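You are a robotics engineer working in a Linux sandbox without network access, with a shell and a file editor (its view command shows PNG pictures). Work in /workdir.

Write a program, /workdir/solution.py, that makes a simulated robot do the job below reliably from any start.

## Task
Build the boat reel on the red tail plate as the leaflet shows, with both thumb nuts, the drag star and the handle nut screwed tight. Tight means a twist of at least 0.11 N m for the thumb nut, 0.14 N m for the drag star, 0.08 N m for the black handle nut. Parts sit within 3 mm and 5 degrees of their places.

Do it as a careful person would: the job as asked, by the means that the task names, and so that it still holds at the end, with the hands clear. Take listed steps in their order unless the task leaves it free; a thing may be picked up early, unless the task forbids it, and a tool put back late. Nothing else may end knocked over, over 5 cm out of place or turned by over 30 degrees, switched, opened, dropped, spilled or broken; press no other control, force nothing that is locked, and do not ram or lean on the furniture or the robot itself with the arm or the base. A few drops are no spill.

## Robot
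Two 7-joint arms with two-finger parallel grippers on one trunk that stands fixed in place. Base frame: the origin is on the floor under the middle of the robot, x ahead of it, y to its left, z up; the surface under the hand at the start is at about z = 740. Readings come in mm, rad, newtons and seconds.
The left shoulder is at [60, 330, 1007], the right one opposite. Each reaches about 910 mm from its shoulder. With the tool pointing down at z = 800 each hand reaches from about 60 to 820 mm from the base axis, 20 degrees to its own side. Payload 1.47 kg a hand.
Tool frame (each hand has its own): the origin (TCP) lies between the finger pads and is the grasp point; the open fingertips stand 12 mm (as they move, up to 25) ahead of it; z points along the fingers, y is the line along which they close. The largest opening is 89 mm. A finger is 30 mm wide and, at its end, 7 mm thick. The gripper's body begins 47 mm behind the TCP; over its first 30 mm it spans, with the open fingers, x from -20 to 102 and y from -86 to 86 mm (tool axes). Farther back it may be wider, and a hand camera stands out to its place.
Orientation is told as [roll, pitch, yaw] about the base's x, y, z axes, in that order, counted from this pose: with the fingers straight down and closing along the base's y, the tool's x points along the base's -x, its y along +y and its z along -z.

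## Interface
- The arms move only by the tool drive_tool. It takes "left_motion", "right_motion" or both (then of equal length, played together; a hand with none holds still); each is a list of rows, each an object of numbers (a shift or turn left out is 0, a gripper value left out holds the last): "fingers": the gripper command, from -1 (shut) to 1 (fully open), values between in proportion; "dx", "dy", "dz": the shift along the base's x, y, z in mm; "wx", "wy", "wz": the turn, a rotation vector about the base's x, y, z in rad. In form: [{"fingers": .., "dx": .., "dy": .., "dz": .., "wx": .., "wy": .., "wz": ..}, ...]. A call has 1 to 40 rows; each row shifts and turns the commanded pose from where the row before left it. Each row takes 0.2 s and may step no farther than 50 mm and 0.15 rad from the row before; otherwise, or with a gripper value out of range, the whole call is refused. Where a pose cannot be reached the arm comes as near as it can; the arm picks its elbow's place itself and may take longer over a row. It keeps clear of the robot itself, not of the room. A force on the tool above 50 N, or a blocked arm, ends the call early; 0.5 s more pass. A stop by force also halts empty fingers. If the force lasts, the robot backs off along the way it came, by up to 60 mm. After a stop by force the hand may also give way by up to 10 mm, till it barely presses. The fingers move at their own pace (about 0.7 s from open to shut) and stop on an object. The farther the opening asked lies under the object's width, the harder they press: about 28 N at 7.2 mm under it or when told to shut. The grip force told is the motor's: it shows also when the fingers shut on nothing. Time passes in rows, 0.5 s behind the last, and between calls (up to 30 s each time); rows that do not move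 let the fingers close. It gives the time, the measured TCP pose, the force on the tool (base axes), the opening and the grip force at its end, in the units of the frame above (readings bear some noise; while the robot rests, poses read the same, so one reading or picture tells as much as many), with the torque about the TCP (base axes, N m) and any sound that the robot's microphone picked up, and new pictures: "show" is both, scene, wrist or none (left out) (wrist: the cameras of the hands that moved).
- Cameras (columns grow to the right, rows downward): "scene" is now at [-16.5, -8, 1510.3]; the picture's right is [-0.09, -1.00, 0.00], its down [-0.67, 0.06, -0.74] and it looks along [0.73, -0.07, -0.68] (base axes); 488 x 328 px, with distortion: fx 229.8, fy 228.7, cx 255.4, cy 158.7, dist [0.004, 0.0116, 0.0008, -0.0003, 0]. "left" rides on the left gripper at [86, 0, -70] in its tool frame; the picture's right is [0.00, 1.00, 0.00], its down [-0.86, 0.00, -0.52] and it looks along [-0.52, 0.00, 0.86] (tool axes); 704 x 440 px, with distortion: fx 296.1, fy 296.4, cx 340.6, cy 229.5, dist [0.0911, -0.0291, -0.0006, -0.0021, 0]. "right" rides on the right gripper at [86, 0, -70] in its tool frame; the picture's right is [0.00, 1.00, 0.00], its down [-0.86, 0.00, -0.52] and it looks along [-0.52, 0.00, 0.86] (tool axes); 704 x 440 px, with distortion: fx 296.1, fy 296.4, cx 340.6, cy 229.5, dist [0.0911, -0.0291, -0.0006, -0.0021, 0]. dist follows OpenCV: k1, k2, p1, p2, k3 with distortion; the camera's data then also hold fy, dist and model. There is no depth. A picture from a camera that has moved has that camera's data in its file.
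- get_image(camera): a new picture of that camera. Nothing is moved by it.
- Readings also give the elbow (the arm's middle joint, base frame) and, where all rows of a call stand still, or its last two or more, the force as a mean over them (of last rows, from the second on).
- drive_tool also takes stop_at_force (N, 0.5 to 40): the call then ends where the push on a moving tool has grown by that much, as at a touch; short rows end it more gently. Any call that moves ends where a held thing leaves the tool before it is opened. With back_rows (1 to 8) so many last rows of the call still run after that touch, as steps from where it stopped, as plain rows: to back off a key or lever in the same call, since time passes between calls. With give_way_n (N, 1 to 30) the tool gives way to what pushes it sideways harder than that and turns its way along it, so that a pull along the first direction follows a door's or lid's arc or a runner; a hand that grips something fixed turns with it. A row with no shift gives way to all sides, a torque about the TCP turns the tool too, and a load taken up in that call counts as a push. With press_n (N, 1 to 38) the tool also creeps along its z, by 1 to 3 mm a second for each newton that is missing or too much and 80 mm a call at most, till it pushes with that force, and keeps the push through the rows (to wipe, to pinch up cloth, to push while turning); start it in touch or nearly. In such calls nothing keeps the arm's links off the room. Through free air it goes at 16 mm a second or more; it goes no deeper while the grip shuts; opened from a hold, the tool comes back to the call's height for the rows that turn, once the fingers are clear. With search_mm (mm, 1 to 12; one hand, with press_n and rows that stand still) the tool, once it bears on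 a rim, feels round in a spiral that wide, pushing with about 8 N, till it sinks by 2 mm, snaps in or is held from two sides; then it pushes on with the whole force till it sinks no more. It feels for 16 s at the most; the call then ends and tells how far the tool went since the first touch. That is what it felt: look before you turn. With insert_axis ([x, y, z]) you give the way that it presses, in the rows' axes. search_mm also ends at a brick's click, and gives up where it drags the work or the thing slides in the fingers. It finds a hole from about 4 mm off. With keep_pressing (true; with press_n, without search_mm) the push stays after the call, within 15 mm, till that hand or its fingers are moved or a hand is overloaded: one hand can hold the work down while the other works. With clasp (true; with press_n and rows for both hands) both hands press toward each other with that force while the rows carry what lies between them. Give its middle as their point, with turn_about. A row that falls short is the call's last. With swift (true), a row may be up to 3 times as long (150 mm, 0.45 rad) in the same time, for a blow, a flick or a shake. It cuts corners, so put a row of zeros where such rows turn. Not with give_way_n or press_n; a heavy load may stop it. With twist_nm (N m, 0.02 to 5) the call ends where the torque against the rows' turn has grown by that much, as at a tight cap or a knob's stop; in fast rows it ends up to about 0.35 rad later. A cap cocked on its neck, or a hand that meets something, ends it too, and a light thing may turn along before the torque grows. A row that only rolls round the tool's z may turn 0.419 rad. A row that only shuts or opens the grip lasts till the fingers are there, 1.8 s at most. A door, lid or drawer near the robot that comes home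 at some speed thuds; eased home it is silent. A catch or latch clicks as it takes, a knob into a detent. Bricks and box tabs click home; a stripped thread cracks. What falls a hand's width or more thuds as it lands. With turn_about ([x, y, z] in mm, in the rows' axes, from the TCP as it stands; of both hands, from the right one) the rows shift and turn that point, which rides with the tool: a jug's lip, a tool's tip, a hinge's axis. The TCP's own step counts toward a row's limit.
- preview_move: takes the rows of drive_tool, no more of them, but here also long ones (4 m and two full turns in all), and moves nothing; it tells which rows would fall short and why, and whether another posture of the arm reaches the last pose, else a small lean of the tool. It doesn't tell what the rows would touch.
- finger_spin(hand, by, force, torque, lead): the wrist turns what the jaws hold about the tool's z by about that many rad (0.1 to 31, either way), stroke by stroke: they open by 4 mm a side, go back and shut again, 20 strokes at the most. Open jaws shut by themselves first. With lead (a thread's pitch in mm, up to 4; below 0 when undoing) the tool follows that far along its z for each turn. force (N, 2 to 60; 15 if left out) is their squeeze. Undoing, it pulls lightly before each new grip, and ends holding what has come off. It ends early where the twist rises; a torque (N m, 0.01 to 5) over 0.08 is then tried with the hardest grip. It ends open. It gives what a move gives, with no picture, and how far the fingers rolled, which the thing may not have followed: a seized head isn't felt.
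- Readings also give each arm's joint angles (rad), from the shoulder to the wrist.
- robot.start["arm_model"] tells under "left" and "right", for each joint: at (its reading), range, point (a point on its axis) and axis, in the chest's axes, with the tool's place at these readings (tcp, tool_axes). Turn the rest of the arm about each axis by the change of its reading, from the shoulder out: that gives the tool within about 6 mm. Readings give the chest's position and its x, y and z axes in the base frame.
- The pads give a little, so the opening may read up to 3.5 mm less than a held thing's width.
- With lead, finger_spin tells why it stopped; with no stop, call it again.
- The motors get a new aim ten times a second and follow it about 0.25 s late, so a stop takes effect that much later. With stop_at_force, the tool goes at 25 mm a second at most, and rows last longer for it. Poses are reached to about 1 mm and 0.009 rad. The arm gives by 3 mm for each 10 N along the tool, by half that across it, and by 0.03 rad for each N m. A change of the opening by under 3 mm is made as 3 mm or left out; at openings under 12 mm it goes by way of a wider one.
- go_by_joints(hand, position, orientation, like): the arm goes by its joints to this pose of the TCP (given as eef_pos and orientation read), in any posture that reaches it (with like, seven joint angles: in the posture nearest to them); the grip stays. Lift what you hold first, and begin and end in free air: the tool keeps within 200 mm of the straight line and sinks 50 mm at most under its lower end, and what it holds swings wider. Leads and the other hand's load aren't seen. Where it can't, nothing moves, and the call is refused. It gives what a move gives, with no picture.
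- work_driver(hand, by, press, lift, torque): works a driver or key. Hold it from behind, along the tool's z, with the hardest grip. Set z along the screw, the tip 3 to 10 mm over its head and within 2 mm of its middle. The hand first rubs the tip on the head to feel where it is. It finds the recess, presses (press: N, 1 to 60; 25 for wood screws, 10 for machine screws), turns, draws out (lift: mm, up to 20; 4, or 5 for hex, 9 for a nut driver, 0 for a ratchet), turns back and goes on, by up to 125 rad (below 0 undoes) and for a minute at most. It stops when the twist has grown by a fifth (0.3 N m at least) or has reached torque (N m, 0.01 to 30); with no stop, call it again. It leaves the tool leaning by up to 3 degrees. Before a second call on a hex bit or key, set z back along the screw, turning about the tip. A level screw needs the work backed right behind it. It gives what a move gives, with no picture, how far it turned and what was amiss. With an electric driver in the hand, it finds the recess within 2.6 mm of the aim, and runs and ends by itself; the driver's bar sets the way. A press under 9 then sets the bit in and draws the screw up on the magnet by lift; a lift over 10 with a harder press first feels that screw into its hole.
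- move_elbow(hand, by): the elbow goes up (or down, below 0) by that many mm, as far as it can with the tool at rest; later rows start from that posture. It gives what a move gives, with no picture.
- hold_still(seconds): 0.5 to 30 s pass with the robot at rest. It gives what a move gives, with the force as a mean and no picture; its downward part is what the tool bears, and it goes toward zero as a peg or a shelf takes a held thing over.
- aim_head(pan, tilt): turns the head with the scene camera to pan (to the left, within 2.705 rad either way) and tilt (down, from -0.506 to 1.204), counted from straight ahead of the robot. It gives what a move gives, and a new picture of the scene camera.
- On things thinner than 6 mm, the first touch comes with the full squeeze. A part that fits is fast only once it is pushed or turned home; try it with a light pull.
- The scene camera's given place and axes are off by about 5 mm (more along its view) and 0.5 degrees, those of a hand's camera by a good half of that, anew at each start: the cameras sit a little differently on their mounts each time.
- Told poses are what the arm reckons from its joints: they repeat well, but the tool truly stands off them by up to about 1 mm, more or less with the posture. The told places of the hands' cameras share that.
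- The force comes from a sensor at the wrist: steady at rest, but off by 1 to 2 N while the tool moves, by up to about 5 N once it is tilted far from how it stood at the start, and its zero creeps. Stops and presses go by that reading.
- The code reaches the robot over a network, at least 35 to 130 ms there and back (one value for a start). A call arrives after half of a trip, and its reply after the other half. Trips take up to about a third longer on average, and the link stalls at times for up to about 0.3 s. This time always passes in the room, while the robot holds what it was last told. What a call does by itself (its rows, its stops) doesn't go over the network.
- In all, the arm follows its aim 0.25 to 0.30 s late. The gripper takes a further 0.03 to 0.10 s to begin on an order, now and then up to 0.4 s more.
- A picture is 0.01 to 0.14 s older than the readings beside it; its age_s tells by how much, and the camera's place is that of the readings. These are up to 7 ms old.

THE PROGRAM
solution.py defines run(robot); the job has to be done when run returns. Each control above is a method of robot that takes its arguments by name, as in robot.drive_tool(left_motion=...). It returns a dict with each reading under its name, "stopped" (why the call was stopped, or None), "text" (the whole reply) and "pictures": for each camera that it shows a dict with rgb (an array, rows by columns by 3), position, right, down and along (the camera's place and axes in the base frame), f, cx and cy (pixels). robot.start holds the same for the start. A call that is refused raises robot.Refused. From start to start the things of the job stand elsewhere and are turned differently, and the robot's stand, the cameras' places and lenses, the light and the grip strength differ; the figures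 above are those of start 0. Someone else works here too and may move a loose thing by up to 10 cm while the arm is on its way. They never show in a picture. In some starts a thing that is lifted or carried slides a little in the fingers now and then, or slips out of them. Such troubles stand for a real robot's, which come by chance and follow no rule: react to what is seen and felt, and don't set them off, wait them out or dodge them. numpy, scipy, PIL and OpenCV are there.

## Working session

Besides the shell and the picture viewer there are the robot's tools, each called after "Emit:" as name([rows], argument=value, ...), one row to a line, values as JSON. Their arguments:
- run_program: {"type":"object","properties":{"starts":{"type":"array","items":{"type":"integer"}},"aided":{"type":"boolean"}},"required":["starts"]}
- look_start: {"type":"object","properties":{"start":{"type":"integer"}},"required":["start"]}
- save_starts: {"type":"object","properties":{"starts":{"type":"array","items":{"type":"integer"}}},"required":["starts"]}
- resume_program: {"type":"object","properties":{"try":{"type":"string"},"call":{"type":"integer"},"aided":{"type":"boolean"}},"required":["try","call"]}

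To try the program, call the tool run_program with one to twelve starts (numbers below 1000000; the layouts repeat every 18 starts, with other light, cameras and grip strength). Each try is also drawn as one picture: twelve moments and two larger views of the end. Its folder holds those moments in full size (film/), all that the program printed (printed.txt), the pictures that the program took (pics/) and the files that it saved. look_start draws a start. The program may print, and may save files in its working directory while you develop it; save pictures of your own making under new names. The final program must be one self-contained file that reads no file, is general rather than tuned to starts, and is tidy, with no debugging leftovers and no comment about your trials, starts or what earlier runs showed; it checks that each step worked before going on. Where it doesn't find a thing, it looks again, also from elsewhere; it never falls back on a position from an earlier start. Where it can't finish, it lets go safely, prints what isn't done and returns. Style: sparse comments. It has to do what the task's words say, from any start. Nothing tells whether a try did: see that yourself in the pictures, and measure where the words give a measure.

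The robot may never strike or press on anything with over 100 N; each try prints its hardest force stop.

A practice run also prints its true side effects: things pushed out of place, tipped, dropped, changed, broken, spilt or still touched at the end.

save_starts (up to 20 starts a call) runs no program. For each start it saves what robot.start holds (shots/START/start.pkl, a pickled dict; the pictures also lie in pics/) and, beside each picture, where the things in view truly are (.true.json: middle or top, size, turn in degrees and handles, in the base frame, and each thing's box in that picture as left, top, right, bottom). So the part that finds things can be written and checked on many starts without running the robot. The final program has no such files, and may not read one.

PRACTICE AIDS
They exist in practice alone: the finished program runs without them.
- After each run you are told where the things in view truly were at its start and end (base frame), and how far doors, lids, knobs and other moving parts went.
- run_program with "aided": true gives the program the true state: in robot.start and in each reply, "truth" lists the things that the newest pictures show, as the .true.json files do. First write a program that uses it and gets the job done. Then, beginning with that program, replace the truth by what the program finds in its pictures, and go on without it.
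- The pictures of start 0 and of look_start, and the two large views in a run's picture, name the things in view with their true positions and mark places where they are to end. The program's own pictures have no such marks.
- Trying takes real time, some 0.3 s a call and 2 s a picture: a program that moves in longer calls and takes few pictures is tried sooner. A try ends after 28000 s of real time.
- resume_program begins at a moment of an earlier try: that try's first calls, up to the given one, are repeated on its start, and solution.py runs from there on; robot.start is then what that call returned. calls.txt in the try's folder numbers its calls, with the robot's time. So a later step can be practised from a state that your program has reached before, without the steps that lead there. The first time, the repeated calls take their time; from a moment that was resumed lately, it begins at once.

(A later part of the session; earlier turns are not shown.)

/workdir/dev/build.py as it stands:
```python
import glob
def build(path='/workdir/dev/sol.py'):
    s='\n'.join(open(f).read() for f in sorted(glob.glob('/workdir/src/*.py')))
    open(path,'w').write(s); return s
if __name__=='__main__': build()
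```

```bash
cd /workdir; ls runs | tail -20; for n in 133 135 141; do echo "=== $n"; grep -v "^ *$" runs/031_start$n/log.txt | cut -c1-200 | tail -45; done
```

```text
029_start95
030_start110
030_start112
030_start117
030_start119
030_start121
030_start122
030_start124
030_start90
030_start95
030_start97
031_start129
031_start132
031_start133
031_start134
031_start135
031_start136
031_start138
031_start141
031_start142
=== 133
# INSPECT 1s spacer False [615.0 -185.2 747.8] t110 y-153 TRUE d[-1.0 1.2 1.2] t105 y-99 z731
139 435.4   {'swift': True} l[564.7 -123.5 816.0|0.333 0.107 2.964] F[0.3 -0.4 0.8] M[0.08 0.04 -0.01] w88.3 g0 
140 439.2   {'swift': True} l[580.7 -145.4 838.5|-0.428 -0.206 1.464] F[2.1 0.1 -0.1] M[-0.03 0.26 0.03] w88.3 g0 
141 443.0   {'swift': True} l[539.5 459.9 980.3|0.004 -0.002 3.140] F[0.2 0.1 -0.1] M[-0.03 0.02 0.00] w88.3 g0 
142 445.4   {'swift': True} r[605.0 -211.8 803.2|-0.223 -0.012 2.812] F[-0.4 -0.4 0.1] M[0.06 -0.05 0.00] w88.7 g0 
# INSPECT 1s spacer True [614.2 -183.8 749.6] t105 y-167 TRUE d[-0.2 -0.2 -0.6] t105 y-99 z731
# PLAN NONE
143 450.2   {'swift': True} r[578.3 -168.8 808.0|0.237 0.099 -2.948] F[-0.2 -0.8 0.4] M[0.12 -0.02 0.04] w88.7 g0 
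144 453.6   {'swift': True} r[623.0 -175.7 832.7|-0.009 -0.278 2.009] F[-0.7 -0.4 0.5] M[0.03 -0.09 -0.02] w88.7 g0 
145 456.3   {'swift': True} r[539.8 -460.6 980.3|0.000 -0.001 3.138] F[-0.5 -0.5 0.4] M[0.07 -0.06 0.00] w88.7 g0 
146 460.3   {'swift': True} l[612.7 -159.6 846.6|-0.441 -0.387 1.012] F[2.5 0.0 0.7] M[-0.02 0.37 0.02] w88.3 g0 
# INSPECT 1s spacer True [614.5 -185.4 749.7] t106 y-38 TRUE d[-0.5 1.4 -0.7] t105 y-99 z731
# PLAN NONE
147 464.0   {'swift': True} l[598.8 -152.3 840.3|-0.251 -0.311 1.054] F[2.1 0.1 0.0] M[-0.03 0.28 0.02] w88.3 g0 
148 467.3   {'swift': True} l[540.2 461.0 979.5|0.002 -0.002 -3.137] F[0.2 0.3 0.0] M[-0.06 0.00 0.00] w88.3 g0 
149 469.2  go_by_joints {'position': [540.0, 460.0, 980.0], 'orientation': [0, 0, 3.141592653589793], 'like': [-0.23, 0.2, 0, 1.8, 0, 1.2, -0.2]} l[540.0 459.6 980.5|-0.001 0.002 -3.140] F[0.1 0.2 -0.
150 471.7   {'swift': True} r[578.2 -183.1 819.0|0.155 -0.129 -2.301] F[-0.8 -0.6 0.2] M[0.09 -0.10 0.04] w88.7 g0 
151 474.9   {'swift': True} r[583.5 -208.4 822.0|-0.517 -0.171 3.112] F[-0.7 -0.3 0.3] M[-0.01 -0.09 -0.05] w88.7 g0 
# INSPECT 1s spacer True [614.4 -185.2 749.6] t104 y121 TRUE d[-0.4 1.2 -0.6] t105 y-99 z731
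# PLAN NONE
152 479.7   {'swift': True} r[615.8 -207.0 814.2|-0.263 -0.215 -2.557] F[-0.4 -0.8 -0.3] M[0.11 -0.03 -0.04] w88.7 g0 
153 481.8   {'swift': True} r[617.5 -196.3 823.1|0.042 -0.161 -1.520] F[-0.3 -0.8 0.4] M[0.13 -0.03 0.02] w88.7 g0 
154 486.1   {'swift': True} r[588.3 -159.6 837.1|-0.232 -0.206 2.056] F[-0.5 -0.6 0.1] M[0.08 -0.06 -0.01] w88.7 g0 
# INSPECT 1s spacer True [614.6 -184.3 750.1] t105 y-172 TRUE d[-0.6 0.3 -1.1] t105 y-99 z731
# PLAN NONE
155 490.3   {'swift': True} r[591.6 -188.6 820.7|-0.258 -0.098 2.779] F[-0.3 -0.6 0.6] M[0.05 -0.02 0.00] w88.7 g0 
156 493.3   {'swift': True} r[614.9 -189.9 830.6|0.218 -0.201 -1.976] F[-0.4 -0.8 0.5] M[0.12 -0.05 0.04] w88.7 g0 
157 495.8   {'swift': True} r[539.3 -460.3 980.7|0.002 0.000 3.136] F[-0.3 -0.7 0.4] M[0.09 -0.03 0.01] w88.7 g0 
158 500.3   {'swift': True} l[600.0 -150.2 817.6|-0.267 -0.194 0.965] F[1.7 -0.2 0.3] M[0.01 0.25 0.00] w88.3 g0 
# INSPECT 1s spacer True [614.5 -184.8 750.4] t111 y27 TRUE d[-0.5 0.8 -1.4] t105 y-99 z731
# PLAN NONE
159 504.2   {'swift': True} l[585.2 -139.9 832.1|-0.485 -0.104 1.784] F[2.3 0.3 -0.1] M[-0.05 0.29 0.05] w88.3 g0 
160 507.9   {'swift': True} l[541.3 -145.2 831.7|0.286 -0.155 -2.845] F[-0.1 -0.5 0.7] M[0.09 -0.02 0.00] w88.3 g0 
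161 511.6   {'swift': True} l[539.0 461.2 980.0|0.000 0.000 3.140] F[0.1 0.0 -0.2] M[-0.02 0.02 0.00] w88.3 g0 
162 514.1   {'swift': True} r[607.4 -211.0 821.9|-0.292 -0.168 -3.096] F[-0.5 -0.7 0.0] M[0.08 -0.06 -0.02] w88.7 g0 
# INSPECT 1s spacer True [613.8 -183.5 749.7] t104 y7 TRUE d[0.2 -0.5 -0.7] t105 y-99 z731
# PLAN NONE
163 518.4   {'swift': True} r[594.2 -192.4 826.9|-0.148 -0.096 -2.915] F[-0.8 -0.3 0.0] M[0.04 -0.11 0.00] w88.7 g0 
164 521.0   {'swift': True} r[628.3 -197.1 851.4|-0.021 -0.387 -1.339] F[-0.3 -0.8 0.0] M[0.10 -0.03 0.03] w88.7 g0 
165 523.8   {'swift': True} r[539.6 -460.6 979.9|-0.002 0.000 3.140] F[-0.2 -0.8 0.2] M[0.10 -0.03 0.02] w88.7 g0 
166 527.5   {'swift': True} l[602.9 -161.7 837.7|-0.473 -0.331 1.096] F[2.6 -0.1 0.4] M[0.00 0.35 0.02] w88.3 g0 
# INSPECT 1s spacer True [614.3 -185.0 749.8] t103 y-165 TRUE d[-0.3 1.0 -0.8] t105 y-99 z731
# PLAN NONE
167 533.8   {'swift': True} l[539.2 460.2 980.4|0.000 -0.002 3.142] F[0.1 0.0 -0.3] M[-0.01 0.01 0.00] w88.3 g0 
# END cpu 91
=== 135
# stroke 0.08/0.08 0.05   650.5 -49.8 F 1.9 -0.9 0.6
321 780.6 thumb_nut  {'swift': False} l[648.0 -50.6 861.5|0.002 0.002 -2.847] F[-0.1 0.3 0.6] M[-0.01 -0.05 0.08] w18.1 g28 
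# stroke 0.08/0.08 0.05   650.5 -49.8 F -0.1 0.3 0.6
322 781.8 thumb_nut  {'swift': False} l[648.0 -50.4 861.4|0.000 0.002 -2.925] F[-0.5 0.1 0.6] M[0.00 -0.09 0.07] w18.1 g28 
# stroke 0.08/0.08 0.05   650.5 -49.8 F -0.5 0.1 0.6
323 783.0 thumb_nut  {'swift': False} l[647.9 -50.2 861.4|-0.002 0.002 -3.005] F[-0.1 0.4 0.7] M[-0.02 -0.05 0.08] w18.1 g28 
# stroke 0.08/0.08 0.05   650.5 -49.8 F -0.1 0.4 0.7
324 784.2 thumb_nut  {'swift': False} l[647.9 -49.9 861.4|-0.002 0.002 -3.086] F[-0.4 0.6 0.6] M[-0.02 -0.06 0.07] w17.6 g27 
# stroke 0.08/0.08 0.05   650.5 -49.8 F -0.4 0.6 0.6
325 785.4 thumb_nut  {'swift': False} l[648.0 -49.6 861.4|-0.002 0.002 3.119] F[-0.3 -0.2 0.3] M[0.04 -0.07 0.12] w17.6 g28 
# stroke 0.08/0.08 0.05   650.5 -49.8 F -0.3 -0.2 0.3
326 786.6 thumb_nut  {'swift': False} l[648.1 -49.4 861.4|-0.003 0.002 3.038] F[-0.1 0.3 0.4] M[0.03 -0.07 0.09] w17.6 g28 
# stroke 0.08/0.08 0.05   650.5 -49.8 F -0.1 0.3 0.4
327 787.8 thumb_nut  {'swift': False} l[648.3 -49.1 861.4|-0.004 0.002 2.955] F[-0.3 0.3 0.5] M[0.00 -0.07 0.12] w18.1 g28 
# stroke 0.08/0.08 0.05   650.5 -49.8 F -0.3 0.3 0.5
328 789.0 thumb_nut  {'swift': False} l[648.3 -48.8 861.4|-0.005 0.001 2.880] F[-0.2 0.6 0.5] M[0.01 -0.07 0.08] w18.1 g28 
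# stroke 0.07/0.08 0.05   650.5 -49.8 F -0.2 0.6 0.5
329 790.2 thumb_nut  {'swift': False} l[648.4 -48.6 861.3|-0.005 0.002 2.799] F[-0.4 0.7 0.5] M[0.01 -0.10 0.06] w18.1 g28 
# stroke 0.08/0.08 0.05   650.5 -49.8 F -0.4 0.7 0.5
330 791.5 thumb_nut  {'swift': False} l[648.2 -48.7 861.1|-0.007 0.002 2.716] F[-0.1 0.5 0.4] M[0.01 -0.08 0.03] w18.1 g28 
# stroke 0.08/0.08 0.05   650.5 -49.8 F -0.1 0.5 0.4
331 792.7 thumb_nut  {'swift': False} l[648.4 -48.4 861.1|0.000 -0.004 2.641] F[-0.4 0.6 0.5] M[-0.03 -0.09 0.05] w17.6 g28 
# stroke 0.07/0.08 0.05   650.5 -49.8 F -0.4 0.6 0.5
332 793.9 thumb_nut  {'swift': False} l[648.6 -48.2 861.2|-0.002 -0.002 2.557] F[-0.1 0.2 0.8] M[0.01 -0.08 0.07] w17.6 g28 
# stroke 0.08/0.08 0.05   650.5 -49.8 F -0.1 0.2 0.8
333 795.1 thumb_nut  {'swift': False} l[648.5 -47.8 861.5|-0.002 -0.003 2.477] F[-0.1 1.0 0.6] M[-0.01 -0.10 0.08] w18.1 g28 
# stroke 0.08/0.08 0.05   650.5 -49.8 F -0.1 1.0 0.6
334 796.3 thumb_nut  {'swift': False} l[648.6 -47.6 861.5|-0.003 -0.003 2.400] F[-0.2 0.4 0.8] M[0.00 -0.09 0.07] w18.1 g28 
# stroke 0.08/0.08 0.05   650.5 -49.8 F -0.2 0.4 0.8
335 797.5 thumb_nut  {'swift': False} l[648.8 -47.5 861.5|-0.005 -0.003 2.318] F[-0.2 0.5 0.5] M[-0.03 -0.11 0.07] w18.1 g28 
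# stroke 0.08/0.08 0.05   650.5 -49.8 F -0.2 0.5 0.5
336 798.7 thumb_nut  {'swift': False} l[649.2 -47.3 861.1|-0.003 0.000 2.237] F[0.1 0.5 0.3] M[0.00 -0.10 0.08] w17.6 g28 
# stroke 0.08/0.08 0.05   650.5 -49.8 F 0.1 0.5 0.3
337 799.9 thumb_nut  {'swift': False} l[649.4 -47.2 861.1|-0.004 0.000 2.161] F[0.0 0.3 0.7] M[-0.02 -0.07 0.08] w17.6 g28 
# stroke 0.08/0.08 0.05   650.5 -49.8 F 0.0 0.3 0.7
338 801.1 thumb_nut  {'swift': False} l[649.6 -47.0 861.1|-0.005 -0.002 2.082] F[0.4 0.7 0.4] M[-0.02 -0.06 0.10] w18.1 g28 
# stroke 0.08/0.08 0.05   650.5 -49.8 F 0.4 0.7 0.4
339 802.3 thumb_nut  {'swift': False} l[649.7 -46.7 861.2|-0.005 -0.002 2.002] F[0.1 0.2 0.5] M[0.03 -0.13 0.08] w18.1 g28 
# stroke 0.08/0.08 0.05   650.5 -49.8 F 0.1 0.2 0.5
# TIGHTEN 1.68 rad 0.122
340 803.3 thumb_nut   l[649.5 -47.3 861.3|-0.006 -0.002 1.993] F[-0.5 0.1 0.5] M[-0.01 -0.10 -0.01] w26.7 g0 
341 805.0 thumb_nut   l[649.4 -47.0 887.1|-0.006 -0.002 1.993] F[-0.4 0.0 0.6] M[0.00 -0.08 -0.01] w26.7 g0 
# SCREWED True [650.8 -49.6 838.8] t0 y114 TRUE d[-0.8 -0.4 4.2] t0 y104 z839
342 808.7 thumb_nut  {'swift': True} l[541.2 459.8 980.4|0.000 0.004 3.141] F[-0.3 0.2 0.6] M[-0.03 -0.06 0.00] w26.7 g0 
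# END cpu 77
=== 141
# INSERT True h-0.7
80 230.1 bridge_plate   l[641.5 76.3 849.7|-0.002 0.002 -2.878] F[-0.3 0.1 -0.2] M[-0.01 -0.04 0.01] w16.8 g0 
81 232.2 bridge_plate   l[640.9 76.4 905.3|0.000 0.002 -2.878] F[-0.3 0.2 -0.2] M[-0.03 -0.04 0.00] w16.8 g0 
# HEIGHT -0.28891088822149413 [640.7 100.3 845.1] t0 y-0 TRUE d[0.3 -0.3 -0.1] t0 y0 z810
82 235.0 bridge_plate  {'swift': True} l[693.2 182.5 794.4|0.086 0.024 -2.030] F[-0.3 0.1 -0.1] M[-0.01 -0.03 -0.02] w88.8 g0 
83 238.3 bridge_plate  {'swift': True} l[622.4 229.7 820.4|-0.403 -0.026 2.375] F[-0.1 0.0 -0.1] M[0.00 0.00 -0.03] w88.8 g0 
# INSPECT 1s pinion True [686.8 196.5 746.0] t0 y-101 TRUE d[-0.8 -0.5 -0.0] t0 y-83 z740
# PLAN 1s pinion left  c1.2 [687 194 770 ln0 sp565 ro1.8] [640 103 844 ln0 sp553 ro-0.9] goal z814 t0 tipz 5.0
84 243.4 bridge_plate  {'swift': True} l[686.8 193.4 824.6|0.000 -0.003 -1.592] F[-0.3 0.3 0.2] M[-0.03 -0.05 0.00] w25.5 g0 
85 245.4 bridge_plate  {'stop_at_force': 5} l[687.2 193.5 792.2|0.000 -0.003 -1.592] F[-0.4 0.1 0.0] M[-0.01 -0.06 -0.01] w25.5 g0 
86 247.8 bridge_plate  {'stop_at_force': 4} l[686.6 193.8 769.3|0.000 -0.003 -1.592] F[-0.1 -0.1 0.1] M[0.03 -0.03 0.01] w25.5 g0 
87 248.7 bridge_plate   l[686.6 193.9 769.3|0.000 -0.003 -1.592] F[-0.2 0.0 0.2] M[0.02 -0.05 0.00] w13.2 g26 
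88 250.9 bridge_plate   l[686.8 193.6 804.3|0.000 -0.003 -1.592] F[-0.3 -0.1 -0.4] M[0.01 -0.06 0.00] w13.2 g26 
# PICK True
89 255.2 bridge_plate  {'swift': True} l[637.4 124.7 869.6|0.002 0.000 1.829] F[-0.4 0.0 -0.5] M[0.01 -0.07 -0.01] w13.2 g26 
# GRIP moved 0.2 -0.3 0.0 0.0 0.0 -0.0 e0.43 n28 [638.1 122.3 846.3] t0 y150 TRUE d[-0.1 -0.3 -0.3] t0 y114 z840
90 256.1 bridge_plate   l[637.3 124.7 869.6|0.002 0.000 1.831] F[-0.3 0.1 -0.4] M[0.00 -0.05 0.00] w13.2 g26 
91 259.5 bridge_plate  {'stop_at_force': 3} l[637.2 124.6 843.1|0.002 0.000 1.831] F[-0.1 0.2 0.8] M[-0.01 -0.03 -0.01] w13.2 g26 
92 260.5 bridge_plate   l[637.1 124.7 843.1|0.002 0.000 1.831] F[-0.2 0.2 0.3] M[-0.01 -0.04 0.00] w22.4 g0 
93 262.6 bridge_plate   l[637.1 125.0 898.6|0.002 0.000 1.831] F[-0.3 0.0 -0.3] M[0.01 -0.04 0.00] w22.4 g0 
# FIT pinion call 93
94 265.1 pinion  {'swift': True} l[585.6 138.2 839.0|-0.621 -0.424 1.852] F[0.1 0.4 -0.2] M[-0.05 0.02 -0.06] w88.8 g0 
95 268.9 pinion  {'swift': True} l[669.6 161.4 834.7|0.369 0.000 2.499] F[-0.5 0.0 0.1] M[0.02 -0.12 0.03] w88.8 g0 
# INSPECT 2s pinion True [637.3 123.1 820.1] t0 y-0 TRUE d[0.7 -1.1 -0.1] t0 y114 z814
# PLAN 1s pinion left  c0.8 [637 123 841 ln0 sp543 ro-0.5] [641 100 841 ln0 sp554 ro-1.2] goal z814 t0 tipz 2.0
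96 272.9 pinion  {'swift': True} l[637.7 123.1 896.2|0.002 0.004 2.307] F[-0.2 0.2 0.0] M[-0.01 -0.05 -0.01] w26.0 g0 
97 275.1 pinion  {'stop_at_force': 5} l[637.6 122.1 862.6|0.002 0.002 2.307] F[-0.3 0.0 -0.1] M[0.01 -0.04 0.00] w26.0 g0 
98 277.5 pinion  {'stop_at_force': 4} l[637.7 122.1 841.1|-0.003 -0.003 2.307] F[-0.1 -0.1 0.0] M[0.02 -0.02 0.00] w26.0 g0 
99 278.5 pinion   l[637.7 122.1 841.2|-0.003 -0.003 2.307] F[-0.4 -0.1 0.0] M[0.01 -0.06 0.00] w13.2 g25 
100 280.6 pinion   l[637.6 122.1 876.4|-0.003 -0.003 2.307] F[-0.3 -0.1 -0.4] M[0.01 -0.05 -0.01] w13.2 g26 
# PICK True
101 282.9 pinion  {'swift': True} l[640.4 99.8 863.7|-0.002 -0.004 1.571] F[-0.2 0.0 -0.2] M[-0.01 -0.04 0.00] w13.2 g25 
# GRIP moved -0.1 0.4 0.0 0.0 -0.0 0.0 e0.27 n26 [640.3 100.7 842.7] t0 y0 TRUE d[-0.3 -0.7 0.3] t0 y72 z837
# REEL [640.8 100.1 752.2] y-0.0 TRUE 640 100 y0 z752
102 283.9 pinion   l[640.3 98.8 863.6|-0.002 -0.004 1.571] F[-0.2 -0.1 -0.1] M[0.02 -0.03 -0.01] w13.2 g26 
103 284.6 pinion   l[641.4 98.8 862.5|-0.002 -0.004 1.571] F[-0.3 -0.2 0.0] M[0.04 -0.05 0.00] w13.2 g26 
104 289.4 pinion  {'stop_at_force': 3.5} l[640.8 99.3 841.1|-0.002 -0.005 1.571] F[-0.4 0.5 0.3] M[0.04 -0.05 0.00] w13.2 g26 ["stopped in row 20 (left hand): the force on the tool changed by as much 
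# peck h-0.1 at -0.1 0.2 F -0.4 0.5 0.3 STOP
# INSERT True h-0.1
105 290.3 pinion   l[640.6 99.0 840.9|-0.002 -0.005 1.569] F[-0.2 -0.1 0.0] M[0.03 -0.03 -0.01] w22.1 g0 
106 292.5 pinion   l[641.0 98.9 896.0|-0.002 -0.004 1.569] F[-0.2 -0.1 -0.4] M[0.02 -0.02 0.00] w22.1 g0 
107 297.8 pinion  {'swift': True} l[597.1 105.0 873.4|-0.083 -0.464 -1.169] F[-0.1 -0.1 -0.2] M[0.01 -0.04 0.01] w88.8 g0 
# HEIGHT -0.021899881337276383 [640.8 100.1 820.2] t0 y0 TRUE d[0.2 -1.1 -0.2] t0 y72 z814
108 300.7 pinion  {'swift': True} l[540.8 459.7 980.5|0.003 -0.002 -3.138] F[-0.3 -0.2 0.0] M[0.04 -0.06 -0.01] w88.8 g0 
# END cpu 39
```

```bash
cd /workdir; cat dev/exp.py; cat src/b_models.py; (time python3 dev/build.py; timeout 400 python3 /tmp/dry.py > /tmp/dry.out 2>&1 &) 
```

```text
T0=time.time()
def guard(j,*a,**k):
    if time.time()-T0>LIMIT*60: raise Stuck('dev time')
hook(Job,'find',before=guard); hook(Job,'screw',before=guard)
hook(Job,'comes_off',lambda r,b,t,j,p,a:note('COMES OFF',r))
def rested(p,spot,room,angle,test,arm,start,grasp,limit):
    hand,shape=Hand(p.width,p.width+SPARE),p.shape; pivot=apply(grasp,(0,1,0))-grasp[:3,3]; best=limit,None
    for sign in(1,-1):
        T=turn(*sign*np.radians(angle)*pivot)
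        if (T@grasp)[2,2]>-0.45 or not test(T): continue
        T=shift(*-apply(T,shape.centre)[:2],-apply(T,shape.corners)[:,2].min())@T
        drop=max(0,1.5-apply(T@grasp,hand.corners)[:,2].min()); goals=shift(*spot[:2],spot[2]+drop)@yaws(16)@T
        if spot[2]>TABLE: goals=goals[abs(goals[:,1,2])>0.85]
        costs=(drop/3)**2+arm.strain(goals@grasp)+arm.strain(shift(z=60)@goals@grasp)
        for i in np.argsort(costs)[:5] if drop<9 else ():
            if costs[i]<best[0] and way_cost(arm,goals[i]@grasp,room,hand)<np.inf: best=costs[i],goals[i]
    return best
def lay(j,p,angle,aside,test=lambda T:True,grip=0,at=None):
    for _ in range(4):
        j.find(p); p.use_grip(grip); spot=j.free_spot(p,aside) if at is None else at; room=j.room(p)
        P=plan_move(p,j.choice(),room,partial(rested,p,spot,room.near(spot,330),angle,test),np.radians(np.arange(-180,180,6)),[],35)
        note('LAY',p.name,P and P.cost)
        if P and j.pick(p,P): j.set_down(P.arm,P.goal); p.use_grip(0); return
def right(j,p):
    for k in range(7):
        j.find(p); P=j.plan(p,[],k)
        if P and not P.parks and tilt_of(p.pose)<0.5: return note('RIGHTED',p.name,k,terr(p,p.pose))
        if P and j.pick(p,P): j.set_down(P.arm,P.goal) if P.parks else j.put_aside(P.arm)
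def flip(j,p):
    j.find(p); p.tracked=True; p.pose=p.pose@p.flip; right(j,p); p.tracked=False
def washers(pinches):
    def go(j):
        p=j.parts[7]; lay(j,p,0,100)
        for k,x in enumerate(pinches):
            sol.PINCH=x; note('PINCH',x); lay(j,p,0,(-220,220)[k%2])
    return go
def crank(j):
    p=j.parts[13]
    for aside,s in((100,1),(-150,-1)):
        lay(j,p,85,aside,lambda T:s*T[2,1]>0.9,1); right(j,p)
    P=j.plan(p,[],1); j.pick(p,P); j.refit_grip(P.arm); j.put_aside(P.arm)
def foot(j):
    p=j.parts[1]; lay(j,p,90,100,lambda T:T[2,1]>0.9); j.fit(p)
def nuts(j):
    for _ in range(3): flip(j,j.parts[10])
def stars(j):
    for _ in range(3): flip(j,j.parts[12])
def takeoff(j):
    p=next(p for p in j.parts[10:12] if tilt_of(p.pose)>1); q=j.parts[11]; p.pose,q.pose=q.pose,p.pose; p=q
    j.find(p); P=j.plan(p,[],0); p.pose=P.start@p.flip; p.tracked=True; right(j,p); p.tracked=False
    for i in(1,2,3,4,9): j.fit(j.parts[i])
    p.thread=p.thread._replace(turns=-1.5); g=Job.comes_off
    def once(j,p,a): p.thread=p.thread._replace(turns=6); return g(j,p,a)
    Job.comes_off=once; j.fit(p)
def pinion(j):
    for i in(1,2,3,4): j.fit(j.parts[i])
    p=j.parts[5]; j.find(p); P=j.plan(p,[],0); j.pick(p,P); j.set_down(P.arm,shift(-3,22,1)@P.goal); p.pose=shift(z=-65)@p.pose
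    j.fit(p)
hook(Job,'nudge',lambda r,b,t,j,p:note('NUDGE',r,terr(p,p.pose)))
def channel(j):
    p=j.parts[8]; right(j,p)
    for x in (-25,20):
        lay(j,p,90,0,at=apply(j.jig,(x,-86,0))*[1,1,0]+(TABLE+12)*UP)
        for k in range(5):
            j.find(p); P=j.plan(p,[],0)
            if P: break
            j.nudge(p)
        if P and j.pick(p,P): j.set_down(P.arm,P.goal) if P.parks else j.put_aside(P.arm)
        right(j,p)
SCEN={133:channel,132:washers([3.5]*5),134:washers([5,5,2.5,2.5,2.5]),136:crank,129:foot,138:nuts,142:stars,135:takeoff,141:pinion}
LIMIT=40
def scenario(j):
    n=int(os.getcwd().split('start')[-1].split('/')[0] or 0); j.survey(); SCEN[n](j)
Job.build=scenario; traced('build')

# ---------------------------------------------------------------- the kit, in mm, each part as it sits in the reel

STUDS = [(-39.0, 0.0), (39.0, 0.0)]
FOOT_RODS = [(-18.0, 34.6), (18.0, 34.6)]
SHAFT = (0.0, -23.0)
KNOB = (-51.0, 0.0)

JIG = Shape(block(-69.7, 69.7, -69.7, 69.7, 0.5, 11.4, SLATE),
            *[rod(s * x, y, 9.3, 11.4, 22.7, CREAM) for x, y in [(37.2, 37.4), (45.4, -26.1), (11.6, -54.8)]
              for s in (-1, 1)])
TAIL = Shape(rod(0, 0, 94, 2, 13.6, RED), block(-5.9, 5.9, -58.8, -46, 2, 9, STEEL),
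             rod(0, -40, 11, 13.6, 57.6, STEEL), rod(0, 0, 4.3, 13.6, 75.6, STEEL),
             *[rod(*p, 4.5, 13.6, 89.4, STEEL) for p in STUDS], *[rod(*p, 4.3, 13.6, 65, STEEL) for p in FOOT_RODS])
SPOOL = Shape(rod(0, 0, 58.4, 0.5, 2, STEEL), rod(0, 0, 50.6, 2, 40.5, BRASS), rod(0, 0, 58.4, 40.5, 42, STEEL),
              bore(0, 0, 7, 0.5, 42))
FOOT = Shape(rod(-18, 0, 10.6, 0, 44, STEEL), rod(18, 0, 10.6, 0, 44, STEEL), block(-17, 17, 4, 8.5, 4, 40, STEEL),
             Prism([(-38, 18), (-28, 14.8), (-12, 13), (12, 13), (28, 14.8), (38, 18),
                    (38, 26), (28, 29.2), (12, 31), (-12, 31), (-28, 29.2), (-38, 26)], -11.5, -8.5, STEEL, turn(x=pi / 2)),
             bore(-18, 0, 5.1, 0, 44), bore(18, 0, 5.1, 0, 44))
PILLAR = Shape(rod(0, 0, 11.8, 0, 43.7, STEEL), bore(0, 0, 5.1, 0, 43.7))
BRIDGE = Shape(rod(0, 0, 94, 0.8, 3.6, STEEL), rod(*SHAFT, 7.5, 3.6, 48, STEEL), rod(*SHAFT, 5.5, 48, 69, STEEL),
               *[bore(*p, 4.8, 0.8, 3.6) for p in [(0, 0)] + STUDS + FOOT_RODS])
PINION = Shape(rod(0, 0, 13.4, 0, 12, STEEL), bore(0, 0, 4.8, 0, 12))
GEAR = Shape(rod(0, 0, 31.6, 0, 8, BRASS), bore(0, 0, 8, 0, 8))
WASHER = Shape(rod(0, 0, 26.8, 0.3, 2.6, BLACK), bore(0, 0, 8, 0.3, 2.6))
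SPACER = Shape(rod(0, 0, 24.2, 0, 2, BRASS), rod(0, 0, 14.2, 2, 21, BRASS), bore(0, 0, 8, 0, 21))
COVER = Shape(rod(0, 0, 93.6, 0, 19.6, RED), rod(*SHAFT, 24.3, 19.6, 28.5, RED), rod(0, 3.7, 16.4, 19.6, 30, STEEL),
              bore(*SHAFT, 15, 0, 28.5), *[bore(*p, 4.8, 0, 19.6) for p in STUDS])
THUMB_NUT = Shape(rod(0, 0, 17.6, 0, 9.5, BRASS), bore(0, 0, 4.9, 0, 9.5))
STAR = Shape(*[Prism([(0, -5.5), (27.5, -2.9), (27.5, 2.9), (0, 5.5)], 0.3, 8.7, STEEL, turn(z=0.4 * pi * k))
               for k in range(5)], rod(0, 0, 18.6, 0.3, 8.7, STEEL), bore(0, 0, 8, 0.3, 8.7))
CRANK = Shape(rod(0, 0, 16, 0, 10.4, STEEL), rod(28, 0, 18, 0, 11, STEEL), block(-55, 28, -5.2, 5.2, 0, 4.6, STEEL),
              rod(*KNOB, 17, 6, 33.5, CREAM), bore(0, 0, 6, 0, 10.4))
CAP_NUT = Shape(rod(0, 0, 17.3, 0, 12, BLACK), rod(0, 0, 12.5, 12, 14.8, BLACK), bore(0, 0, 5.8, 0, 5))
STAND = Shape(JIG.prisms[0], rod(0, 0, 94, 14, 25.6, RED))
LEAFLET = Shape(Prism([(-96.5, 0), (96.5, 0), (0, 265)], -210, 210, CREAM, turn(x=pi / 2)))
LEAFLET_ROOM = Shape(Prism([(-101, 0), (101, 0), (5, 275), (-5, 275)], -220, 220, CREAM, turn(x=pi / 2)))


def plank(pegs, top):
    return Shape(block(-100, 100, -135, 135, 0, BOARD, PINE), *[rod(*p, 4.5, BOARD, top, PINE) for p in pegs])


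PLANKS = {1: plank([(47, -19), (47, -85), (-32, 93), (-70, 93), (-70, 27), (-68, -13)], 36),
          -1: plank([(58, -15), (-68, 53), (-68, -3), (-68, -53), (-68, -103)], 23)}


# least: the twist asked for; twist: the one aimed at; clear: how far the fingertips stay over the nut's seat
Thread = namedtuple("Thread", "turns travel least twist clear", defaults=[-np.inf])
# line: x, y, lowest z and highest z of where the pads may bear; closing: the directions to grip along, None for any
Grip = namedtuple("Grip", "line width closing", defaults=[None])


class Part:
    """A part and its seat on the tail plate. It is fitted by its first grip; a second one serves to stand it up."""

    def __init__(self, name, shape, seat, tip, *grips, spins=0, flips=False, thread=None):
        self.name, self.shape, self.seat = name, shape, shift(*seat)
        self.tip = tip              # height of the rod's tip that it goes over
        self.rise = tip - seat[2] + 8       # a height over its seat from which it is clear of that tip
        self.grips = grips
        self.grip, self.width, self.closing = grips[0]
        self.spins = spins          # how many turns about z look alike; 0 for all
        self.flips = flips          # whether its ends look alike
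        self.tracked = False        # whether they have been told apart by touch
        self.thread = thread
        self.pace = pi / 5 if shape is STAR else 0.01       # the turn from one grip on it to the next
        self.blind = len(shape.mouths) == 1
        self.colour = np.bincount(shape.skin[:, 7].astype(int), shape.skin[:, 6]).argmax()
        base = norm(shape.prisms[0].corners[:, :2], axis=1).max()
        self.settles = 0 if spins == 1 else max(np.degrees(np.arctan2(base, shape.centre[2])) - 16, 0)   # from this tilt
        self.flip = about(shape.centre, turn(x=pi) if shape is STAR else turn(y=pi))
        self.pose = None

    def use_grip(self, index):
        self.grip, self.width, self.closing = self.grips[index]

    def fills(self, opening):
        """Whether fingers that shut to this opening hold the part; a star is narrower across three of its tips."""
        return -(8 if self.shape is STAR else 4) < opening - self.width < 4

    def grip_frame(self, closing):
        """The frame on the grip line whose y is this closing direction; a star is held by two of its tips."""
        frame = shift(*self.grip[:2]) @ turn(z=closing - pi / 2)
        return frame @ shift(x=6.5 * np.sin(5 * closing)) if self.shape is STAR else frame

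    def alike(self, A, B):
        """Whether two poses are much the same but for the part's symmetries."""
        if norm(apply(A, self.shape.centre) - apply(B, self.shape.centre)) > 5:
            return False
        T = inv(A) @ B
        if self.flips and T[2, 2] < 0:
            T = T @ self.flip
        return tilt_of(T) < 0.3 and (not self.spins or abs(wrap(yaw_of(T) * self.spins)) < 0.3 * self.spins)


def kit():
    star_sides = pi / 2 + pi / 5 * np.arange(10)
    return [Part("spool", SPOOL, (0, 0, 14), 76, Grip((0, 0, 28, 42), 58), flips=True),
            Part("foot", FOOT, (0, 34.6, 14), 65, Grip((0, 0, 0, 44), 46.6, [0, pi]), Grip((0, 10, 18, 26), 76, [0, pi]),
                 spins=1, flips=True),
            *[Part("pillar", PILLAR, (*p, 14), 90, Grip((0, 0, 0, 44), 12), flips=True) for p in STUDS[::-1]],
            Part("bridge plate", BRIDGE, (0, 0, 58), 90, Grip((*SHAFT, 8, 46), 7.5), spins=1),
            Part("pinion", PINION, (0, 0, 62), 76, Grip((0, 0, 0, 12), 13.4), flips=True),
            Part("main gear", GEAR, (*SHAFT, 62), 127, Grip((0, 0, 0, 8), 32), flips=True),
            Part("drag washer", WASHER, (*SHAFT, 70), 127, Grip((0, 0, 0, 3), 27), flips=True),
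            Part("spacer", SPACER, (*SHAFT, 73), 127, Grip((0, 0, 5, 21), 14.2)),
            Part("side cover", COVER, (0, 0, 62), 127, Grip((*SHAFT, 20, 29), 24.5), spins=1),
            *[Part("thumb nut", THUMB_NUT, (*p, 82), 90, Grip((0, 0, 0, 9.5), 18), flips=True,
                   thread=Thread(6, 4.7, 0.11, 0.2)) for p in STUDS[::-1]],
            Part("drag star", STAR, (*SHAFT, 94), 127, Grip((0, 0, 0, 9), 54, star_sides), spins=5, flips=True,
                 thread=Thread(6, 7.5, 0.14, 0.21)),
            Part("crank", CRANK, (*SHAFT, 106), 127, Grip((0, 0, 2, 11), 16, [pi / 2, -pi / 2]),
                 Grip((*KNOB, 18, 32), 17), spins=1),
            Part("handle nut", CAP_NUT, (*SHAFT, 117), 127, Grip((0, 0, 0, 12), 17.6), thread=Thread(7, 8, 0.08, 0.16, 6))]
real	0m0.033s
user	0m0.029s
sys	0m0.000s
```

```bash
cd /workdir; grep -n "NUDGE" runs/031_start133/log.txt; n=$(grep -n "NUDGE" runs/031_start133/log.txt | head -1 | cut -d: -f1); sed -n "$((n-22)),$((n+18))p" runs/031_start133/log.txt | cut -c1-260; echo; grep "^#" runs/031_start135/log.txt | grep -v "stroke\|peck" | cut -c1-170 | tail -50
```

```text
74:# NUDGE True [553.5 -178.0 749.4] t105 y175 TRUE d[61.5 -9.0 0.6] t105 y-85 z733
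88:# NUDGE True [638.4 -184.6 749.6] t103 y-169 TRUE d[-29.4 0.6 -0.6] t105 y-89 z733
138:# NUDGE True [595.0 -188.9 750.8] t105 y-149 TRUE d[35.0 0.9 -1.8] t105 y-63 z733
148:# NUDGE True [560.3 -186.0 750.2] t104 y11 TRUE d[62.7 1.0 -1.2] t105 y-71 z731
164:# NUDGE True [554.2 -189.0 750.9] t107 y-7 TRUE d[62.8 2.0 -0.9] t105 y-89 z731
180:# NUDGE True [552.9 -178.2 749.5] t108 y15 TRUE d[62.1 -8.8 0.5] t105 y-99 z731
196:# NUDGE True [552.6 -186.4 750.3] t103 y107 TRUE d[61.4 1.4 -1.3] t105 y-99 z731
31 102.0   {'stop_at_force': 5} r[540.5 -280.0 791.7|0.005 -0.527 -3.059] F[-0.2 -0.3 0.1] M[0.02 -0.04 -0.02] w26.8 g0 
32 104.5   {'stop_at_force': 4} r[528.9 -280.7 772.3|-0.005 -0.525 -3.054] F[-0.2 -0.1 0.2] M[0.00 -0.02 -0.01] w26.8 g0 
33 105.5    r[530.2 -281.0 772.5|-0.005 -0.525 -3.054] F[0.2 -0.2 0.6] M[-0.03 0.00 0.00] w14.4 g28 
34 107.7    r[530.0 -280.6 807.9|-0.005 -0.525 -3.054] F[-0.1 -0.1 -0.4] M[-0.01 -0.01 -0.02] w14.4 g28 
# PICK True
35 112.4   {'swift': True} r[616.0 -207.9 802.9|0.003 1.047 -1.567] F[-0.4 0.2 0.1] M[-0.08 -0.04 -0.06] w14.4 g28 
# GRIP moved 0.6 -0.3 0.0 0.0 0.0 0.0 e0.78 n32 [616.2 -186.1 790.2] t90 y0 TRUE d[-0.2 0.1 -0.2] t90 y-90 z777
36 113.2    r[616.1 -208.2 804.0|0.002 1.047 -1.569] F[-0.2 0.3 0.0] M[-0.09 -0.03 -0.04] w14.4 g28 
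37 116.6   {'stop_at_force': 3} r[616.5 -208.1 777.5|0.002 1.047 -1.569] F[-0.2 0.0 0.0] M[-0.05 -0.02 -0.03] w14.4 g28 
38 117.6    r[616.5 -208.2 777.5|0.002 1.047 -1.569] F[-0.1 0.0 0.3] M[-0.05 -0.01 -0.03] w23.2 g0 
39 119.7    r[616.7 -256.0 805.3|0.003 1.047 -1.567] F[-0.2 0.3 0.3] M[-0.09 -0.03 -0.03] w23.2 g0 
40 122.4   {'swift': True} r[610.3 -212.6 855.9|-0.045 -0.363 -1.920] F[0.1 -0.2 -0.1] M[0.00 0.03 0.00] w88.7 g0 
41 124.5   {'swift': True} r[540.0 -460.7 979.8|-0.002 0.002 -3.138] F[-0.1 -0.4 0.3] M[0.05 -0.02 0.00] w88.7 g0 
42 127.8   {'swift': True} l[592.7 -137.8 841.4|-0.354 -0.148 1.213] F[1.6 0.2 0.4] M[-0.03 0.26 0.00] w88.3 g0 
43 131.4   {'swift': True} l[539.0 461.0 980.1|0.000 0.002 -3.142] F[0.4 0.3 -0.1] M[-0.04 0.05 0.00] w88.3 g0 
44 133.6   {'swift': True} r[608.4 -228.0 847.7|-0.391 -0.107 -2.890] F[0.0 -0.2 0.3] M[-0.01 0.00 0.00] w88.7 g0 
# INSPECT 1s spacer True [615.5 -189.1 749.6] t105 y175 TRUE d[-0.5 2.1 0.4] t105 y-85 z733
# PLAN NONE
45 137.7   {'swift': True} r[644.0 -193.2 840.3|-0.003 -0.002 2.970] F[0.0 0.2 -0.1] M[-0.05 -0.01 0.01] w0.0 g23 
46 141.1   {'stop_at_force': 4} r[644.1 -193.8 785.0|-0.003 -0.002 2.970] F[-0.2 0.1 0.2] M[-0.03 -0.04 0.00] w0.0 g23 
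47 146.1   {'stop_at_force': 4} r[581.6 -182.9 785.1|-0.003 0.000 2.970] F[-0.1 -0.3 0.2] M[0.03 -0.02 0.00] w0.0 g23 
48 147.9    r[581.5 -182.2 840.9|-0.003 0.000 2.970] F[-0.2 0.2 -0.1] M[-0.04 -0.03 0.00] w0.0 g23 
# NUDGE True [553.5 -178.0 749.4] t105 y175 TRUE d[61.5 -9.0 0.6] t105 y-85 z733
49 149.3   {'swift': True} r[537.6 -166.5 826.6|0.037 -0.188 3.026] F[0.2 0.0 0.1] M[-0.02 0.01 -0.01] w88.7 g0 
50 151.8   {'swift': True} r[541.2 -196.7 837.8|0.147 -0.375 -1.616] F[-0.1 -0.5 0.1] M[0.04 -0.01 0.02] w88.7 g0 
51 155.7   {'swift': True} r[554.8 -190.8 808.1|0.038 -0.281 1.405] F[-0.2 -0.2 0.1] M[0.01 -0.03 0.00] w88.7 g0 
# INSPECT 1s spacer False [610.3 -184.6 750.1] t106 y-5 TRUE d[-1.3 0.6 -1.1] t105 y-89 z733
52 160.4   {'swift': True} r[631.0 -211.4 819.6|-0.157 -0.072 -2.033] F[0.0 -0.3 0.2] M[0.03 -0.01 -0.01] w88.7 g0 
53 163.3   {'swift': True} r[576.7 -189.3 828.6|-0.218 -0.096 2.248] F[-0.2 0.1 0.2] M[-0.03 -0.02 -0.01] w88.7 g0 
54 166.3   {'swift': True} r[544.1 -214.4 844.5|0.232 -0.129 -1.793] F[0.1 -0.3 -0.1] M[0.03 0.03 0.01] w88.7 g0 
# INSPECT 1s spacer True [610.4 -184.8 749.8] t103 y-169 TRUE d[-1.4 0.8 -0.8] t105 y-89 z733
# PLAN NONE
55 170.8   {'swift': True} r[580.2 -184.2 820.4|0.002 -0.002 3.140] F[0.0 -0.3 0.1] M[0.04 0.01 0.00] w0.0 g22 
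56 174.2   {'stop_at_force': 4} r[580.0 -183.8 766.2|0.002 0.000 -3.140] F[-0.4 -0.2 0.4] M[0.01 -0.07 0.01] w0.0 g23 
57 176.7   {'stop_at_force': 4} r[607.6 -184.6 765.6|0.002 0.000 -3.140] F[-0.2 -0.2 0.1] M[0.01 -0.02 0.01] w0.0 g23 
58 178.5    r[607.5 -184.5 821.5|0.002 0.000 -3.140] F[0.2 -0.3 0.1] M[0.03 0.02 0.01] w0.0 g23 
# NUDGE True [638.4 -184.6 749.6] t103 y-169 TRUE d[-29.4 0.6 -0.6] t105 y-89 z733
59 181.0   {'swift': True} r[621.1 -191.2 842.6|-0.018 -0.302 2.503] F[-0.1 -0.1 0.0] M[0.00 -0.01 0.01] w88.7 g0 
60 183.9   {'swift': True} r[634.4 -191.8 826.6|0.255 -0.089 -2.241] F[0.1 -0.4 0.0] M[0.05 0.01 0.02] w88.7 g0 
61 187.5   {'swift': True} r[540.6 -458.4 980.8|0.004 0.000 -3.140] F[-0.1 -0.1 0.0] M[0.01 -0.01 0.00] w88.7 g0 
62 190.8   {'swift': True} l[600.0 -141.8 840.6|-0.541 -0.019 1.552] F[2.3 0.0 0.5] M[-0.02 0.34 -0.01] w88.3 g0 

# INSPECT 1s bridge plate True [755.9 270.4 794.5] t0 y0 TRUE d[0.1 -0.4 -0.5] t0 y0 z760
# PLAN 2s bridge plate left  c0.2 [756 248 795 ln15 sp577 ro-0.8] [690 -71 845 ln15 sp614 ro-0.3] goal z810 t0 tipz 11.0
# PICK True
# GRIP moved 0.5 0.2 0.0 0.0 -0.0 -0.1 e0.74 n127 [690.6 -48.4 884.5] t0 y0 TRUE d[0.4 -0.6 0.5] t0 y0 z850
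# REEL [690.4 -48.1 752.1] y0.2 TRUE 690 -49 y0 z752
# INSERT True h-0.6
# HEIGHT -0.5583434479900689 [690.4 -48.1 845.0] t0 y0 TRUE d[-0.4 -0.9 0.0] t0 y0 z810
# FIT side cover call 112
# INSPECT 1s side cover True [755.1 -216.0 767.0] t0 y-0 TRUE d[-1.1 -1.0 -0.0] t0 y0 z752
# PLAN 2s side cover right  c2.0 [756 -236 799 ln0 sp627 ro1.2] [691 -68 861 ln0 sp616 ro0.9] goal z814 t0 tipz 22.0
# PICK True
# GRIP moved -0.1 -0.1 0.0 0.0 0.0 0.0 e0.82 n185 [690.2 -48.2 902.1] t0 y0 TRUE d[-0.2 -0.8 -0.1] t0 y0 z887
# REEL [691.5 -47.9 752.1] y0.2 TRUE 690 -49 y0 z752
# INSERT True h0.4
# HEIGHT 0.7577120972606508 [691.5 -47.9 829.1] t0 y0 TRUE d[-2.5 -2.1 -0.1] t0 y0 z814
# FIT thumb nut call 148
# INSPECT 1s thumb nut True [447.4 -1.0 744.8] t0 y-146 TRUE d[-0.4 -1.0 0.2] t180 y-170 z740
# PLAN 1s thumb nut right  c0.5 [447 -1 768 ln0 sp432 ro-0.4] [652 -48 862 ln0 sp589 ro0.6] goal z834 t0 tipz 3.0
# PICK True
# GRIP moved -0.1 0.4 -0.0 -0.0 -0.0 0.0 e0.84 n29 [653.0 -47.4 855.1] t0 y-15 TRUE d[0.0 -1.6 -0.1] t180 y-130 z850
# REEL [689.9 -48.6 752.1] y0.4 TRUE 690 -49 y1 z752
# CAUGHT True h2.4
# BITES True w-0.2 False
# INSERT True h1.3
# STROKES ('right', '120 deg', '[648 -50 861 ln0 sp584 ro0.1]')
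# REEL [689.5 -48.6 752.1] y0.7 TRUE 689 -50 y1 z752
# COMES OFF True
# GRIP moved -0.5 -0.5 -0.0 -0.0 0.0 0.0 e0.83 n32 [448.8 -0.2 768.6] t180 y45 TRUE d[0.2 -0.8 0.4] t180 y26 z764
# SCREWED False [449.9 0.1 744.1] t180 y45
# INSPECT 1s thumb nut True [450.4 0.5 744.8] t180 y-164
# PLAN 9s thumb nut right PARK c14.5 [448 8 769 ln18 sp477 ro0.9] [428 250 767 ln60 sp552 ro-2.1] goal z755 t102 tipz 4.0
# PICK True
# GRIP moved 0.1 2.1 0.0 0.0 -0.0 -0.0 e0.56 n31 [450.3 249.8 781.5] t102 y90 TRUE d[-0.3 -0.8 -1.5] t102 y-51 z768
# INSPECT 1s thumb nut True [447.1 250.8 750.0] t91 y89 TRUE d[-0.1 -1.8 -1.0] t90 y0 z738
# PLAN 3s thumb nut left PARK c6.5 [458 251 771 ln19 sp413 ro0.1] [438 -5 770 ln42 sp408 ro2.1] goal z746 t30 tipz 8.0
# PICK True
# GRIP moved -0.7 0.0 0.0 0.0 0.0 -0.0 e0.81 n29 [449.9 1.1 774.7] t30 y-158 TRUE d[0.1 -0.1 -1.7] t30 y99 z764
# INSPECT 1s thumb nut True [447.6 -0.5 744.8] t0 y114 TRUE d[-0.6 -0.5 0.2] t0 y101 z740
# PLAN 1s thumb nut left  c1.4 [448 3 768 ln0 sp432 ro-1.0] [648 -49 862 ln0 sp632 ro0.6] goal z834 t0 tipz 3.0
# PICK True
# GRIP moved -0.5 0.3 -0.0 -0.0 -0.0 0.0 e0.75 n30 [652.2 -48.8 855.4] t0 y-134 TRUE d[-0.2 -0.2 0.6] t0 y-163 z851
# REEL [689.7 -49.3 752.0] y0.7 TRUE 689 -50 y1 z752
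# CAUGHT True h4.6
# BITES True w0.3 False
# INSERT True h4.6
# STROKES ('left', '120 deg', '[648 -51 861 ln0 sp633 ro1.1]')
# REEL [689.8 -49.1 752.0] y0.8 TRUE 689 -49 y1 z752
# TIGHTEN 1.68 rad 0.122
# SCREWED True [650.8 -49.6 838.8] t0 y114 TRUE d[-0.8 -0.4 4.2] t0 y104 z839
# END cpu 77
```

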